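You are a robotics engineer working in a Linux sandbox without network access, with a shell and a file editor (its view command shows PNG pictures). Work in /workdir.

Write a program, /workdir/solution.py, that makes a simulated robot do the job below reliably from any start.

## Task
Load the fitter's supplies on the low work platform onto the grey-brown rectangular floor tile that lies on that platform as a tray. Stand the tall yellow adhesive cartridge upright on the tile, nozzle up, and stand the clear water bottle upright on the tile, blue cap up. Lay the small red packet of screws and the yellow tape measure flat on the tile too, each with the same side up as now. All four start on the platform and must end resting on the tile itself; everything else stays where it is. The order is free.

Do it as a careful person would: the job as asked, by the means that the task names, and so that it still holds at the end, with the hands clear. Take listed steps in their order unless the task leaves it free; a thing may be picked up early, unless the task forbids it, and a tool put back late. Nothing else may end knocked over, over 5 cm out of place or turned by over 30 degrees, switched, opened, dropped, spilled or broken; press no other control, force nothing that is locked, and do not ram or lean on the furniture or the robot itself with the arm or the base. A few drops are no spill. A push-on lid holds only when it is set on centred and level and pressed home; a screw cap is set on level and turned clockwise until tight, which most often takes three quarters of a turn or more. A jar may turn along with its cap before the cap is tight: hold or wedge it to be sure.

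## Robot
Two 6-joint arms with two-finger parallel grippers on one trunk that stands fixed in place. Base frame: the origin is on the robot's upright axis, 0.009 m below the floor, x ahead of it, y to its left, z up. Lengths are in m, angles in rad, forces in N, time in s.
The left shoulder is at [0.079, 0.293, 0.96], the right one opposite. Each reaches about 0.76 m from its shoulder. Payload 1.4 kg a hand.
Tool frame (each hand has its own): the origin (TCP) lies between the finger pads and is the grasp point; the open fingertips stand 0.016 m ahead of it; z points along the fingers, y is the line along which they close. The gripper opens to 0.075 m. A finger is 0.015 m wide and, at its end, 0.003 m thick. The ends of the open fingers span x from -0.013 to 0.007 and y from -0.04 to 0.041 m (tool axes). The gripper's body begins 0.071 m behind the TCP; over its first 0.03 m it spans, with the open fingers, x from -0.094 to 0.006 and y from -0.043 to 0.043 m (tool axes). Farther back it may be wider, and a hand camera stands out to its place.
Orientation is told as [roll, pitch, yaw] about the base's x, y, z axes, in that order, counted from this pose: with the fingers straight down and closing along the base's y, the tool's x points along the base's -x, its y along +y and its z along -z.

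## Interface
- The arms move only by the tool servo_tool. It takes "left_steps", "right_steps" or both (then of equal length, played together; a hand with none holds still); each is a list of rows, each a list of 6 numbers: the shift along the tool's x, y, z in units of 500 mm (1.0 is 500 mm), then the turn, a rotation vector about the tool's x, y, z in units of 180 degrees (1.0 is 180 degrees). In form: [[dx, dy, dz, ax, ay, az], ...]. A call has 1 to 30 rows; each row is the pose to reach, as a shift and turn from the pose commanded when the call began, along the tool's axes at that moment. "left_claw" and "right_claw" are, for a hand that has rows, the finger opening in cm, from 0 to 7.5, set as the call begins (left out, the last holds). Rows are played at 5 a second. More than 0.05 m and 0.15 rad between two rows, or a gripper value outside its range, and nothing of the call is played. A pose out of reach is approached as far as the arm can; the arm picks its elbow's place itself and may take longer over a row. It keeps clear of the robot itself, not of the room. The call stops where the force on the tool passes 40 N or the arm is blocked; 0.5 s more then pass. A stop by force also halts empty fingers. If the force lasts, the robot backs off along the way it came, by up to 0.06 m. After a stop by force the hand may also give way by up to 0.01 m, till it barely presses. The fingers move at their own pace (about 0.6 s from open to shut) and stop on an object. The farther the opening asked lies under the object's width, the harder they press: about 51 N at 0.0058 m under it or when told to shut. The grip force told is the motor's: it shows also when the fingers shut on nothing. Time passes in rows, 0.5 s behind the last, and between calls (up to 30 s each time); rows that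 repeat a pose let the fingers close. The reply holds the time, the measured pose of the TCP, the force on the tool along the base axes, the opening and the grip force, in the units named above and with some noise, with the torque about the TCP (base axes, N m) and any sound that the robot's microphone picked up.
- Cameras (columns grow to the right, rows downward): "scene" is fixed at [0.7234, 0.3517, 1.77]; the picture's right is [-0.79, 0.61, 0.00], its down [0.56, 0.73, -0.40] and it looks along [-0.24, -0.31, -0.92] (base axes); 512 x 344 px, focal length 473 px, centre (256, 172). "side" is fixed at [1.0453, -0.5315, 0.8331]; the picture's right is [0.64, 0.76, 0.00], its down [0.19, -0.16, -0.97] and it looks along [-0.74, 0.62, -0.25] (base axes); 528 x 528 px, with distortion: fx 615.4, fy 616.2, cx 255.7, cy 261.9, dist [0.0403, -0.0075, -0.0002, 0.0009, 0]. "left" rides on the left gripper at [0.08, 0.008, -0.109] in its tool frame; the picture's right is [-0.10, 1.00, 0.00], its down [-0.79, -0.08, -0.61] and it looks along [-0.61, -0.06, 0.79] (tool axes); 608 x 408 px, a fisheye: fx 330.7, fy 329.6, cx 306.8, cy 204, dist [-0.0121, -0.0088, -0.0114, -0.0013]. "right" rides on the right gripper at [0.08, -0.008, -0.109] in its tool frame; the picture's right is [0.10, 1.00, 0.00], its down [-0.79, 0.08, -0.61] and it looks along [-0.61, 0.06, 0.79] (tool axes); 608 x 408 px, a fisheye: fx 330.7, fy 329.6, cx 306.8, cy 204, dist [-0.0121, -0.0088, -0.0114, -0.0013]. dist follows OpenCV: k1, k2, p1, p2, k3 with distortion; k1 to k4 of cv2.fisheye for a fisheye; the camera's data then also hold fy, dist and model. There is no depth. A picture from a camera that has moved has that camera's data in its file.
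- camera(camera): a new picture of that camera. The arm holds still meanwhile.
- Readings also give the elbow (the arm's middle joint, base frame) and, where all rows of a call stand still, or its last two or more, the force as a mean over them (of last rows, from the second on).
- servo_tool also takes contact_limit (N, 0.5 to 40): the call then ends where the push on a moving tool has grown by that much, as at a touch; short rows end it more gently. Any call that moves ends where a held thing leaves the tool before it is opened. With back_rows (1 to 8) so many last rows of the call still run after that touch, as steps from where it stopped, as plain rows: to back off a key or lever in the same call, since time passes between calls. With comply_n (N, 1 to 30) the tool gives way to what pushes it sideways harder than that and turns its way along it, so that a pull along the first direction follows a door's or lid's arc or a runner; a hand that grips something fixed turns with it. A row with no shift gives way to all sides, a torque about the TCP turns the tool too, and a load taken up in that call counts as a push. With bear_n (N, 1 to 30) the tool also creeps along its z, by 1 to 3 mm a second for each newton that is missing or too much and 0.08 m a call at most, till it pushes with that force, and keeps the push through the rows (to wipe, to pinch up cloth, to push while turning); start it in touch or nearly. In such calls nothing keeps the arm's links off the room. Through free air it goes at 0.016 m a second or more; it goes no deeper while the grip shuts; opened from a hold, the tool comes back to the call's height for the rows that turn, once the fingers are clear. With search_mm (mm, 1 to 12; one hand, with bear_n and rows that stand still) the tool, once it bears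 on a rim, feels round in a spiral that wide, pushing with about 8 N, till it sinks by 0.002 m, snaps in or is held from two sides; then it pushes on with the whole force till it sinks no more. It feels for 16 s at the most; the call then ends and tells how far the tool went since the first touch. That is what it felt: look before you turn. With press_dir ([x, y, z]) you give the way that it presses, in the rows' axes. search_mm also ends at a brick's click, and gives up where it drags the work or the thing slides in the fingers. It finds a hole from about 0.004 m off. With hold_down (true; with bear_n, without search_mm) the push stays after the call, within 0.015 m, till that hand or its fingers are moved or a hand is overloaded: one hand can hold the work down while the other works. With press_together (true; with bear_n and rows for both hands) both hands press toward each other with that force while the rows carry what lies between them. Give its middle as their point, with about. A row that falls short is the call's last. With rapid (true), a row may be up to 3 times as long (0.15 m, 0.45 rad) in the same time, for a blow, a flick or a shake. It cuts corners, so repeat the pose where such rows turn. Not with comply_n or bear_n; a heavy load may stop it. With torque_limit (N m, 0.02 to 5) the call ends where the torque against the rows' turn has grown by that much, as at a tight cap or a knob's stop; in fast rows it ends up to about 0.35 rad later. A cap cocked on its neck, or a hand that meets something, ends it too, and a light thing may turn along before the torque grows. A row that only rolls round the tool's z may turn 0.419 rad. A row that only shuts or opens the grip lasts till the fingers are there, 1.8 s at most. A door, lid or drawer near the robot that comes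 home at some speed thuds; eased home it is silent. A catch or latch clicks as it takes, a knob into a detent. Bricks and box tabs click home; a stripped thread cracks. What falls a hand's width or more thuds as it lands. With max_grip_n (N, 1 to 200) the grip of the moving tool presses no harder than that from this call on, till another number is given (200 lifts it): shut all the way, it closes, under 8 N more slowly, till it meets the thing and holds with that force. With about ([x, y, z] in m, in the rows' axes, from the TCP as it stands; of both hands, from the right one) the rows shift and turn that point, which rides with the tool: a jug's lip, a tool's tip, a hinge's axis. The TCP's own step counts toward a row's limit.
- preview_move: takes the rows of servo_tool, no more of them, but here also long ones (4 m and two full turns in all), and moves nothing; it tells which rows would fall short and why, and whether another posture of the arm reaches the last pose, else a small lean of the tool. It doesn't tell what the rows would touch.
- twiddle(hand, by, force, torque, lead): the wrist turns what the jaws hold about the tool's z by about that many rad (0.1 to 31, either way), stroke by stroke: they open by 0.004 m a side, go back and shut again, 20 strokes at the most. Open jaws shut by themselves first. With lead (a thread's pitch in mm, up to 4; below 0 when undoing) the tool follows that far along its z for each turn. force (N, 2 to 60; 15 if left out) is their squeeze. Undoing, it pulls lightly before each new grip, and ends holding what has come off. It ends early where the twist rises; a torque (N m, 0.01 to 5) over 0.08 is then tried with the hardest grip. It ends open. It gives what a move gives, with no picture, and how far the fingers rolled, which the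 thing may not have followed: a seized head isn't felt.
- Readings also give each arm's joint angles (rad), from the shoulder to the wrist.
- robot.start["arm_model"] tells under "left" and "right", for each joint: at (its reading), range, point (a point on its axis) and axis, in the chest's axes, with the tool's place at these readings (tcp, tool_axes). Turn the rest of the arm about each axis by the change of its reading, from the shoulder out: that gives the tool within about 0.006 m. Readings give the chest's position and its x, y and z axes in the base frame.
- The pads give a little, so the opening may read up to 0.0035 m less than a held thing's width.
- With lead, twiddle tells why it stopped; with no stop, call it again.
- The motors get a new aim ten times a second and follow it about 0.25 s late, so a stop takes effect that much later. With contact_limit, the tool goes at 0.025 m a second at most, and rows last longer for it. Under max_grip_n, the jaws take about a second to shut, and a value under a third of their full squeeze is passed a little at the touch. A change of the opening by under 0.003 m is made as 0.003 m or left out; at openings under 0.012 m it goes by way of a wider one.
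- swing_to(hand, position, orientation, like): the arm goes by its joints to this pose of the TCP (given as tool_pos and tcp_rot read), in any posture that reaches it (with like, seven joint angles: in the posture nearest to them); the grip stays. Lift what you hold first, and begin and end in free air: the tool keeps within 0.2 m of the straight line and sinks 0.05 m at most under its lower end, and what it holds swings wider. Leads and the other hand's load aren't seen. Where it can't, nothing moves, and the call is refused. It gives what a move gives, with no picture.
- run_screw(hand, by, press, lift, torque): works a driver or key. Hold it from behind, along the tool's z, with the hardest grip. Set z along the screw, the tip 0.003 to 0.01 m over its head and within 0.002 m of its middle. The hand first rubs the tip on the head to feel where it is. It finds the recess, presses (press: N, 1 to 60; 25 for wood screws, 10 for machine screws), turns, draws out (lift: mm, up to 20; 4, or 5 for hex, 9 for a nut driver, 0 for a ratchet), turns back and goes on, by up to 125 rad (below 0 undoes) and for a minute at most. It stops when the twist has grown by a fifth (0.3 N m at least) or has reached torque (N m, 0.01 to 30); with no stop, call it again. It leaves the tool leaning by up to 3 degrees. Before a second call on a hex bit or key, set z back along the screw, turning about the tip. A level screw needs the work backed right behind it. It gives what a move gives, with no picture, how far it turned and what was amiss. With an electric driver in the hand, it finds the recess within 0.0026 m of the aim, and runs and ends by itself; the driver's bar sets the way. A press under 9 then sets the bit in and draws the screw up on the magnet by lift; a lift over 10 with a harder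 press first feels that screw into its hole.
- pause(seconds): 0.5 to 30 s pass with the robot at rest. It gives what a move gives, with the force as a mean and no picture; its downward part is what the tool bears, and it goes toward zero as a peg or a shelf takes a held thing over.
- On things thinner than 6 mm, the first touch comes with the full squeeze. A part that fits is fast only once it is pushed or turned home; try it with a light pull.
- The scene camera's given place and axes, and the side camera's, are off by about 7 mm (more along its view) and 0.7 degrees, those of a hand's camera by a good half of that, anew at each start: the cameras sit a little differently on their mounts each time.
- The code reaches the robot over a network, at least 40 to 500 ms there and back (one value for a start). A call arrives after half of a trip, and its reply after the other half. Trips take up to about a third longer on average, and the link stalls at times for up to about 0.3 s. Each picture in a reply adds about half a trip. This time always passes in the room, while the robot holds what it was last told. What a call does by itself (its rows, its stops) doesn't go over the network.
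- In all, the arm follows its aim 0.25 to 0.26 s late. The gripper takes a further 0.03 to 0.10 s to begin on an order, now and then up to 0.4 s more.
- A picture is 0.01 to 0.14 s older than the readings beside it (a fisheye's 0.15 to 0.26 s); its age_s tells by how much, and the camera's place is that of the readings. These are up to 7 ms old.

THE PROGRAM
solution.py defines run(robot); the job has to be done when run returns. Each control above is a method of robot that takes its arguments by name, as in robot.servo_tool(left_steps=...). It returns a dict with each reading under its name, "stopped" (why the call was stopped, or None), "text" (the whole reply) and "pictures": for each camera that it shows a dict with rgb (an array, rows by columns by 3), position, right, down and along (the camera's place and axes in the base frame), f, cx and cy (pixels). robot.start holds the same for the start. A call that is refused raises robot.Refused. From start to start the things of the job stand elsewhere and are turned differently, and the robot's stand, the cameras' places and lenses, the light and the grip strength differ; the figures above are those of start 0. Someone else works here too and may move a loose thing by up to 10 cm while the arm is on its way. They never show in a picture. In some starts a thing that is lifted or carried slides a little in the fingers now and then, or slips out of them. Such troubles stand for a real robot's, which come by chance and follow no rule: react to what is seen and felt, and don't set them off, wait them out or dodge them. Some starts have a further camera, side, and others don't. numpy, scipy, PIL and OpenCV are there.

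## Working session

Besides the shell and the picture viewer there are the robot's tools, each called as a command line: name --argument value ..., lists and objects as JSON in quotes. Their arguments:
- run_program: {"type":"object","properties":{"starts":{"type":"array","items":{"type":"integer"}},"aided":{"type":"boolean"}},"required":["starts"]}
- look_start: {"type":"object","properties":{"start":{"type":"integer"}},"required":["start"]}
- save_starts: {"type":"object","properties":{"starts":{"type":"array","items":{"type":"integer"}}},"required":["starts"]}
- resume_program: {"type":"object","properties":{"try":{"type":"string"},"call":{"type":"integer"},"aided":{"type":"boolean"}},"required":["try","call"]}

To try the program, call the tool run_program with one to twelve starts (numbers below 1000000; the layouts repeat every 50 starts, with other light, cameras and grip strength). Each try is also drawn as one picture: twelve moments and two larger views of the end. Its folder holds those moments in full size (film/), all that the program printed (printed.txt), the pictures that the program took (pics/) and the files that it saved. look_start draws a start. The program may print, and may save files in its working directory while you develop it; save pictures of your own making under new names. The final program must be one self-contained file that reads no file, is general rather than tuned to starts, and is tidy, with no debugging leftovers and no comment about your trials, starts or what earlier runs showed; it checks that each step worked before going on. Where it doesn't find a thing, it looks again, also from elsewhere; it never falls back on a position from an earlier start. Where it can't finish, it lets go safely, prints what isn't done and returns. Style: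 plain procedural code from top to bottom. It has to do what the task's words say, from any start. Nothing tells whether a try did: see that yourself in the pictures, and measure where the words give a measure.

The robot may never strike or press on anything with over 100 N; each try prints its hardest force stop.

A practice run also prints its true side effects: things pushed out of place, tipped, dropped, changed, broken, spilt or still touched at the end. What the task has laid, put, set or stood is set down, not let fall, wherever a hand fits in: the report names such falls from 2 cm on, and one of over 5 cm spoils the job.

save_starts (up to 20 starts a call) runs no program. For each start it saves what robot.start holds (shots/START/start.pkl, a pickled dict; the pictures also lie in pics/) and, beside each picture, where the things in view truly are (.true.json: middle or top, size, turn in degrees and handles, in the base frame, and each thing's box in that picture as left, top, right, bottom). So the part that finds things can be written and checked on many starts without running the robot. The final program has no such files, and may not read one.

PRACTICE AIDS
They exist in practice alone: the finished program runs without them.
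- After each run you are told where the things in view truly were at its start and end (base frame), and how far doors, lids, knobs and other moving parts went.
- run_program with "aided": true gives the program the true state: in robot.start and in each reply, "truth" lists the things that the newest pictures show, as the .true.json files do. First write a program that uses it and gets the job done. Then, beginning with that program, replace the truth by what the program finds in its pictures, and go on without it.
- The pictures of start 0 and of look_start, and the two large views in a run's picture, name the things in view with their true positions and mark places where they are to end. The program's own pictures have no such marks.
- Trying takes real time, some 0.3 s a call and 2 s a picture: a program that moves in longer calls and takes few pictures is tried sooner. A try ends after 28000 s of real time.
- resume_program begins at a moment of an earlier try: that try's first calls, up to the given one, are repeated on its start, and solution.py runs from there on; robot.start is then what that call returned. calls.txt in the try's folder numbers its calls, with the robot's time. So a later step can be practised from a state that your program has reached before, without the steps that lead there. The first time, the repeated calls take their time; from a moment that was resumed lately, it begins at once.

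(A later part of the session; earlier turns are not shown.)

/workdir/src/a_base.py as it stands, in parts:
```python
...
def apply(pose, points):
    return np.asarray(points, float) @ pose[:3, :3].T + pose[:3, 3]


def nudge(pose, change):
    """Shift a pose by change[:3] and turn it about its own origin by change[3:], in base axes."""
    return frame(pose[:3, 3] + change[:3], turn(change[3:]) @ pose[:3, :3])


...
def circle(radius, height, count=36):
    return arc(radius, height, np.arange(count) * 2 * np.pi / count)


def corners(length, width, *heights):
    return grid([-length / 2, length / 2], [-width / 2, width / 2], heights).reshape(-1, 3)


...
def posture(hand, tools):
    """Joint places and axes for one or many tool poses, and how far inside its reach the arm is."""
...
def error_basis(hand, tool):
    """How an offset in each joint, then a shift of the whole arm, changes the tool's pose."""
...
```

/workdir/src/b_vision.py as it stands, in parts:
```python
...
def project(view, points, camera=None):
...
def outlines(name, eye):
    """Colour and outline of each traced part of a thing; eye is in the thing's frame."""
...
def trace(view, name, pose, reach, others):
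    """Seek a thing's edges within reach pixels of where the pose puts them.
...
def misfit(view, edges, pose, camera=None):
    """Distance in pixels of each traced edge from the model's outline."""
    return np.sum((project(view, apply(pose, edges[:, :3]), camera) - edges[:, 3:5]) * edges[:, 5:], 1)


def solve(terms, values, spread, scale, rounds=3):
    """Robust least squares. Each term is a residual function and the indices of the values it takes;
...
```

View /workdir/v/a.png

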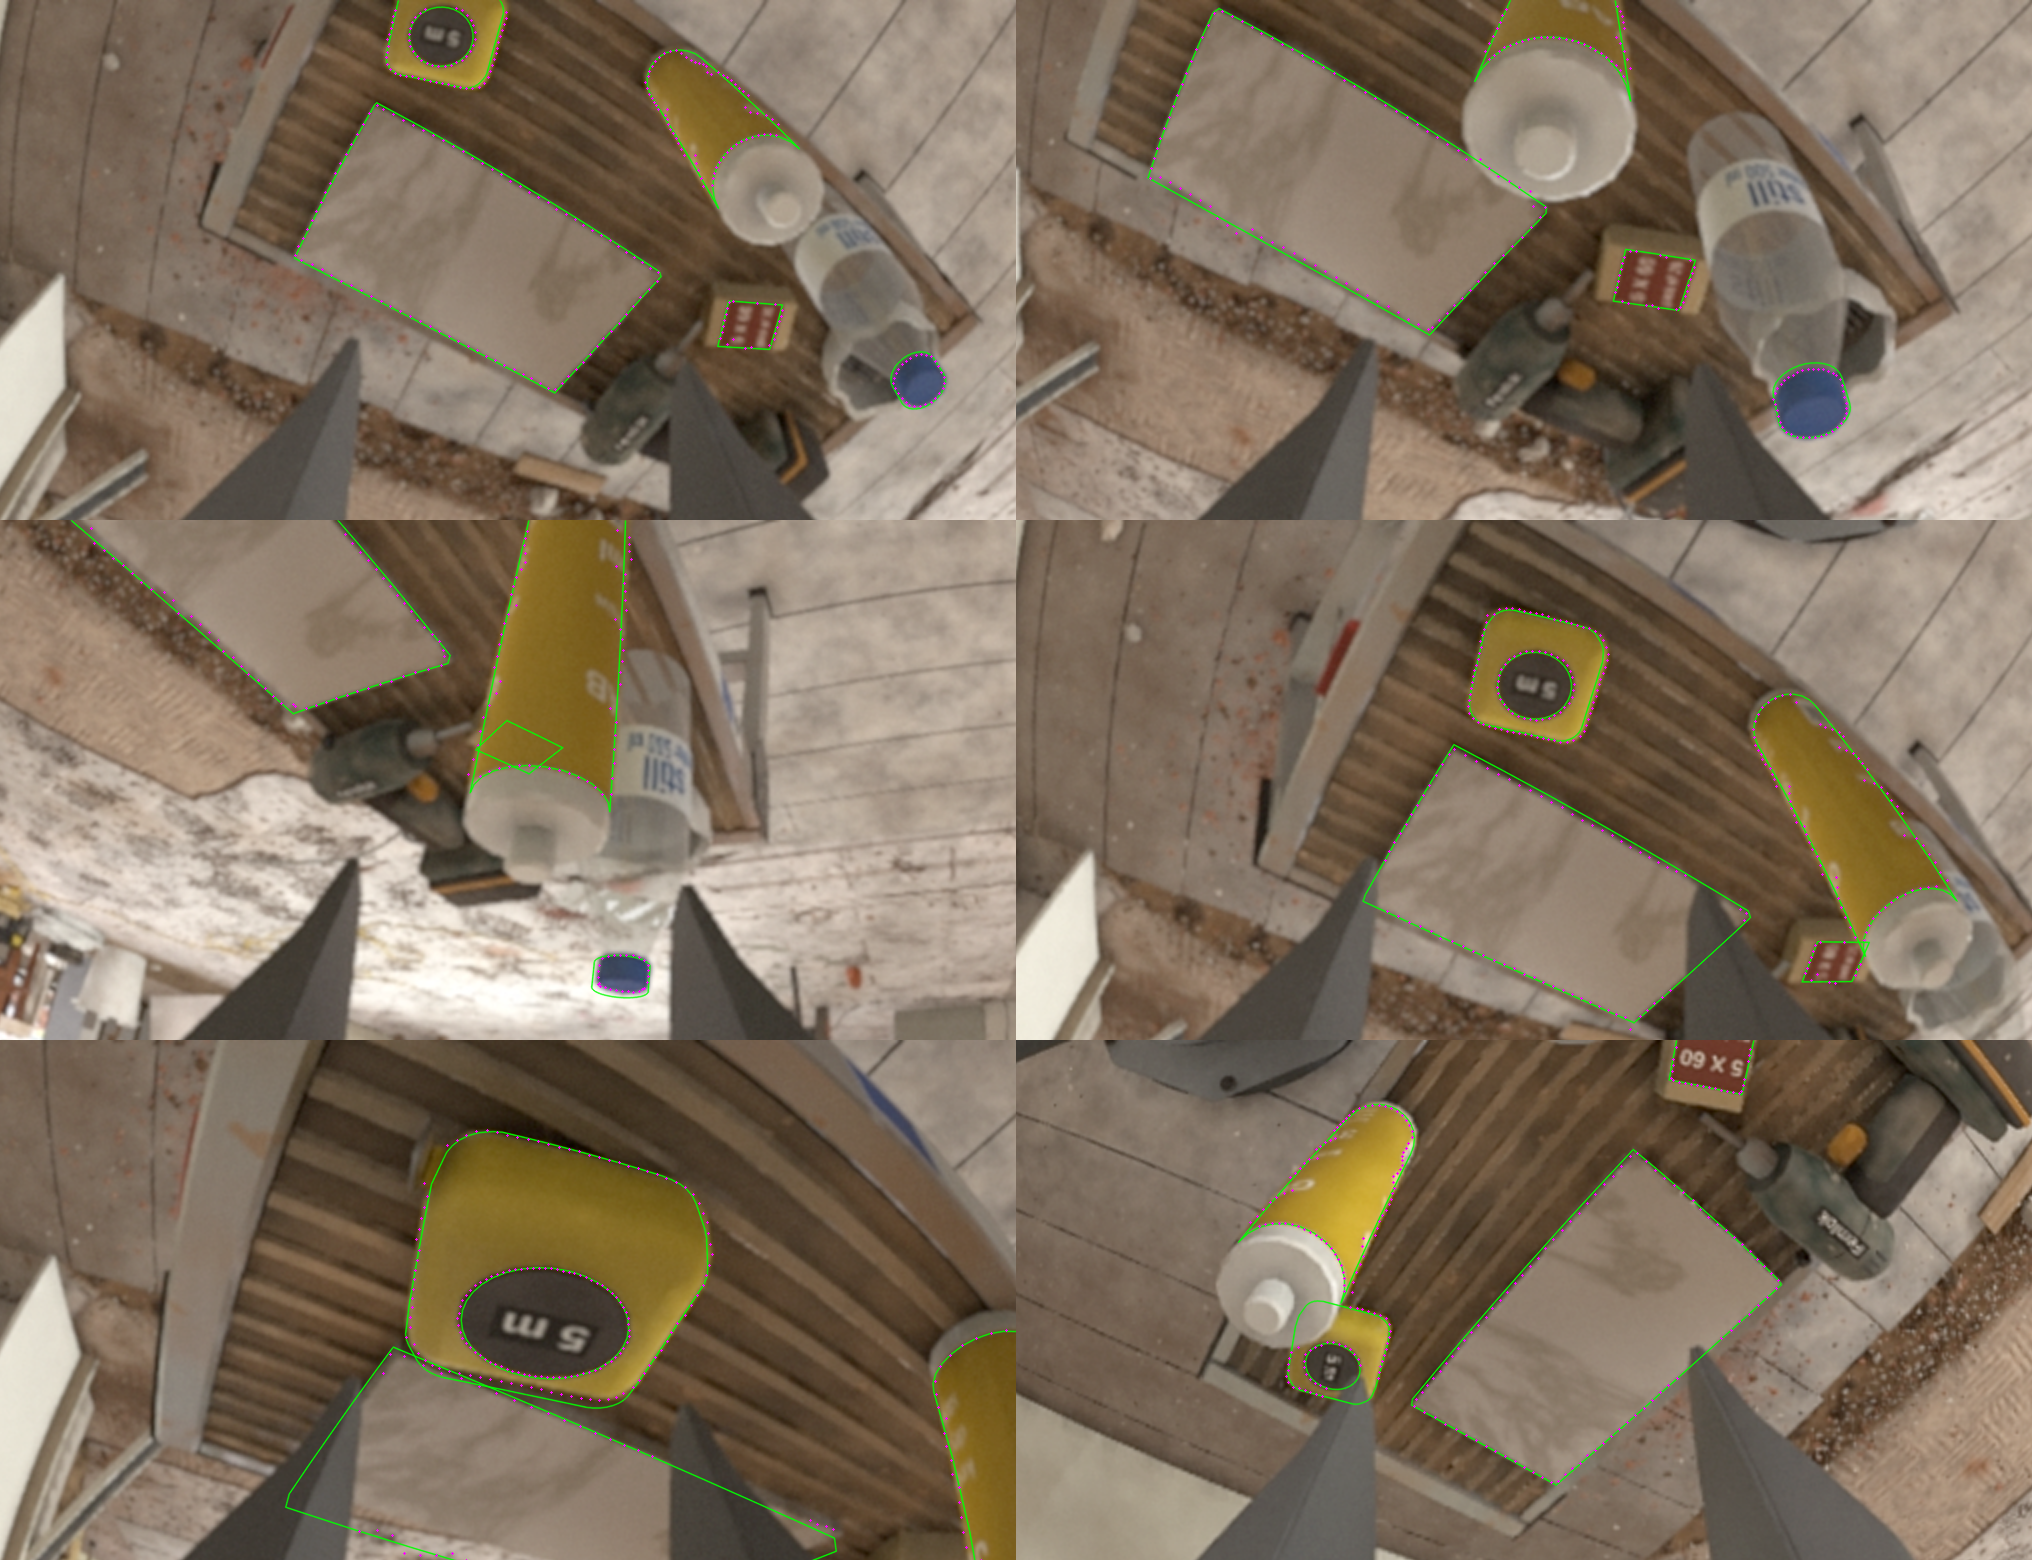

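```bash
cd /workdir; cat > an2.py <<'E'
from dev import *
import dev
D=pickle.load(open('D.pkl','rb'))
def shell(a,n,m,h0,h1):
    t=(np.arange(48)+.5)*np.pi/24;r=(abs(np.cos(t))**n+abs(np.sin(t))**n)**(-1/n)
    out=[]
    for p in np.linspace(-1.15,1.15,9):
        k=(abs(np.cos(p))**m+abs(np.sin(p))**m)**(-1/m)
        out.append(np.c_[a*k*np.cos(p)*r*np.cos(t),a*k*np.cos(p)*r*np.sin(t),np.full(48,(h0+h1)/2+(h1-h0)/2*k*np.sin(p))])
    return np.vstack(out)
S0=np.array([.0345,6,4,0,.036,.0205,.036,.048,.046,.0145,.208,.220,.0235,.008,.203,.004]);SS=np.array([.001,2,2,.001,.001,.001,.001,.002,.002,.001,.002,.0005,.0005,.002,.002,.003])
def setshape(a):
    PARTS['tape']=[('yellow',shell(*a[:5])),('disc',circle(a[5],a[6]))];PARTS['packet']=[('red',corners(a[7],a[8],.026))]
    PARTS['bottle']=[('blue',np.vstack([circle(a[9],a[10]),circle(a[9],a[11])]))];dev.SLEEVE=tuple(a[12:15]);PARTS['tile']=[('grey',corners(.15,.26,a[15],.008))]
def basis(h,T):
    B=error_basis(h,T);arm=posture(h,T);P=arm['points'];out=np.cross(arm['axes'][1],[0,0,1])
    com=[(1.3,(P[1]+P[2])/2),(1.0,(P[2]+P[3])/2),(.8,P[4]),(.8,apply(T,[-.04,0,-.1]))]
    tq=[sum(m*9.81*np.dot(np.cross(c-P[j],[0,0,-1]),arm['axes'][j]) for m,c in com[j-1:]) for j in(1,2,3,4)]
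    return np.c_[B,B[:,1:5]*tq]
sp=np.r_[[.05]*6,[.02]*3,[.003,.003,.01,.01]];K=13
def dist(v,n,P,u):
    best=np.full(len(u),1e9)
    for c,o in outlines(n,apply(np.linalg.inv(P),v['pose'][:3,3])):
        if n!='tape':o=np.vstack([np.linspace(a,b,12,endpoint=False) for a,b in zip(o[:-1],o[1:])]+[o[-1:]])
        q=project(v,apply(P,o));a=q[:-1];d=np.diff(q,axis=0)
        t=np.clip(((u[:,None]-a)*d).sum(-1)/((d*d).sum(-1)+1e-12),0,1);w=u[:,None]-a-t[...,None]*d;r=np.linalg.norm(w,axis=-1);k=r.argmin(1);i=np.arange(len(u))
        r=r[i,k]*np.sign(w[i,k,0]*d[k,1]-w[i,k,1]*d[k,0])*np.sign(cv2.contourArea(q.astype(np.float32),True));best=np.where(abs(r)<abs(best),r,best)
    return best
a=S0.copy();setshape(a);X={}
for d in D:d['B']=basis(d['h'],d['T']);d['P']=dict(d['TP'])
names=['tile',*THINGS]
for it,reach in enumerate((5,10,6,4,3,3,3)):
  for s in (0,1,3,4,8,10,13):
    V=[d for d in D if d['s']==s]
    spread=np.r_[sp,sp,np.tile([.0004,.0004,.005],5),np.tile([.001]*3+[.006]*3,len(V))];x=X.get(s,spread*0);terms=[]
    def poses(d,z): return {n:nudge(d['TP'][n],[z[3*i],z[3*i+1],0,0,0,z[3*i+2]*(n not in TALL)]) for i,n in enumerate(names)}
    def cam(d,z): return nudge(d['T'],d['B']@z[:K]+z[-6:])@d['mount']
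    for i,d in enumerate(V):
        d['ix']=np.r_[np.arange(K)+K*HANDS.index(d['h']),2*K+np.arange(15),2*K+15+6*i+np.arange(6)]
        d['E']={n:trace(d['v'],n,P,reach,d['P'])[0] for n,P in d['P'].items()}
        def f(z,d=d):
            P=poses(d,z[K:]);c=cam(d,z);return np.concatenate([misfit(d['v'],d['E'][n],P[n],c) for n in names])
        terms.append((f if it else (lambda z,d=d:(d['B']@z[:K]-d['e'])/np.array([.002]*3+[.005]*3)),d['ix']))
    if not it:x=solve(terms,x,spread,20,1);x=solve(terms,x,spread,5,2)
    X[s]=x=solve(terms,x,spread,reach/4,2)
    for d in V:z=x[d['ix']];d['v']['pose']=cam(d,z);d['P']=poses(d,z[K:]);d['e2']=d['B']@z[:K]+z[-6:];d['n']=z[-6:]
  if it>=2:
    def g(z):
        setshape(S0+z*SS*1e3);return np.concatenate([dist(d['v'],n,d['P'][n],d['E'][n][:,3:5]) for d in D if d['s']!=19 for n in names if len(d['E'][n])>10])
    a=S0+1e3*SS*solve([(g,np.arange(len(a)))],(a-S0)/SS/1e3,np.full(len(a),1e-3),.7,1);setshape(a)
print(a)
for s,x in X.items():
    for j,h in enumerate(HANDS):
        z=x[K*j:K*j+K];n=np.array([d['n'] for d in D if d['s']==s and d['h']==h])
        print(s,h[0],np.degrees(z[:6]).round(1),(z[6:9]*1000).round(0),(z[9:]*1000).round(1),'rest',(n[:,:3].std(0)*1000).round(1),np.degrees(n[:,3:].std(0)).round(2))
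for d in D:
    if d['s']==8 and d['h']=='right':print(d['T'][:3,3].round(2),(d['e2'][:3]*1000).round(1),np.degrees(d['e2'][3:]).round(1),np.degrees(d['n'][3:]).round(1))
pickle.dump(D,open('D2.pkl','wb'))
E
time python3 an2.py
```

```text
[ 0.035   6.8858  4.39   -0.0003  0.0364  0.0215  0.0359  0.0492  0.0449  0.0147  0.2074  0.2196  0.0244  0.0101  0.2044  0.0064]
0 r [-0.  -2.   1.4 -2.6 -1.2  0.9] [-9.  2. -2.] [ 1.5 -1.   6.9 -3. ] rest [0.5 0.9 0.2] [0.14 0.2  0.17]
0 l [ 0.4 -2.4  0.9  3.6 -0.2  1.3] [16. -4. -9.] [ 0.9  2.7  9.7 -0.2] rest [0.4 0.6 0.5] [0.12 0.11 0.14]
1 r [-0.3 -1.4  0.   3.  -0.3 -0.2] [ 8. -3. -7.] [ 1.3  0.2 13.3 -1.8] rest [0.7 1.1 0.6] [0.21 0.24 0.25]
1 l [-0.1 -1.3  0.6 -1.1  1.   0.3] [-5. -1. -2.] [ 1.   0.3  3.6 -1.1] rest [0.4 1.1 0.9] [0.15 0.14 0.24]
3 r [-0.5 -2.4  0.8 -2.9 -0.3 -0.4] [-16.   3.  -3.] [ 2.1 -0.  14.5 -0. ] rest [0.5 0.6 0.8] [0.11 0.15 0.26]
3 l [ 1.1 -0.8  2.6 -3.  -0.7  0.1] [-5. 13. 14.] [-0.2  2.1 -6.1  0.7] rest [1.1 1.  0.4] [0.25 0.12 0.54]
4 r [ 0.2 -2.6  0.8 -0.4 -1.5 -0.8] [-3.  2. -5.] [ 2.1 -0.5 10.3 -0.9] rest [0.5 0.5 0.5] [0.14 0.16 0.2 ]
4 l [ 0.  -1.8  1.5 -2.7  1.4  2.9] [-6. -5.  1.] [ 1.3  0.5  6.8 -0.9] rest [0.3 0.8 0.8] [0.19 0.08 0.22]
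8 r [ 0.1 -2.4  0.9  1.7 -0.8 -7.8] [ 8.  5. -6.] [ 1.9 -0.2 13.2 -0.1] rest [0.5 1.  0.7] [0.24 0.17 0.21]
8 l [ 0.4 -1.1  0.1 -4.1 -1.   2.5] [-18.  -0.   2.] [ 1.5  0.2  6.6 -0.6] rest [0.4 0.9 0.8] [0.12 0.17 0.25]
10 r [-1.2 -1.5  0.9  2.5  0.9  0.9] [ 9.  3. -3.] [ 1.5  0.1 17.8 -0.8] rest [0.6 0.9 0.8] [0.13 0.21 0.24]
10 l [ 0.3 -1.5  1.2 -0.8 -0.8 -1.1] [ 1.  3. -0.] [ 1.1  1.1  2.7 -1. ] rest [0.2 0.9 0.7] [0.19 0.15 0.28]
13 r [ 0.1 -1.4  0.4 -0.1 -0.9 -0.8] [-1.  0. -3.] [ 1.1  0.3 11.9 -0.5] rest [0.8 0.8 0.7] [0.11 0.12 0.25]
13 l [-0.  -0.7  0.3  0.8  0.2  0.8] [ 4.  0. -1.] [ 0.6  0.6  3.7 -0.9] rest [0.3 1.1 0.7] [0.1  0.13 0.19]
[ 0.38 -0.13  0.86] [ 0.5 -6.   0.7] [-2.1  0.5  7.6] [-0.1 -0.  -0.2]
[ 0.42 -0.14  0.81] [ 5.7 -4.4  1.3] [-1.6  0.6  7.7] [-0.2 -0.2 -0.2]
[ 0.37 -0.02  0.8 ] [ 2.8 -9.4 -1.7] [-3.9  0.1  7.3] [-0.4  0.  -0.2]
[0.37 0.07 0.78] [  7.2 -10.4  -4.8] [-5.1 -2.9  5.8] [-0.2 -0.2 -0.2]
[ 0.31 -0.08  0.78] [ 5.2 -8.2 -4.8] [-4.7 -2.1  6.2] [0.1 0.1 0.1]
[ 0.31 -0.08  0.72] [ 5.  -8.4 -4.7] [-5.4 -3.   5.6] [ 0.  -0.5  0.1]
[ 0.34 -0.21  0.78] [-0.3 -4.5  0.3] [-1.8  0.6  7.7] [ 0.1 -0.  -0. ]
[ 0.35 -0.21  0.61] [ 2.4 -6.6 -2.5] [-4.2  0.6  7. ] [ 0.3 -0.2  0.2]
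[ 0.38 -0.2   0.58] [ 2.1 -4.8 -2.7] [-4.2  0.7  7.2] [ 0.4 -0.1  0.4]
real	0m49.284s
user	0m43.869s
sys	0m4.175s
```

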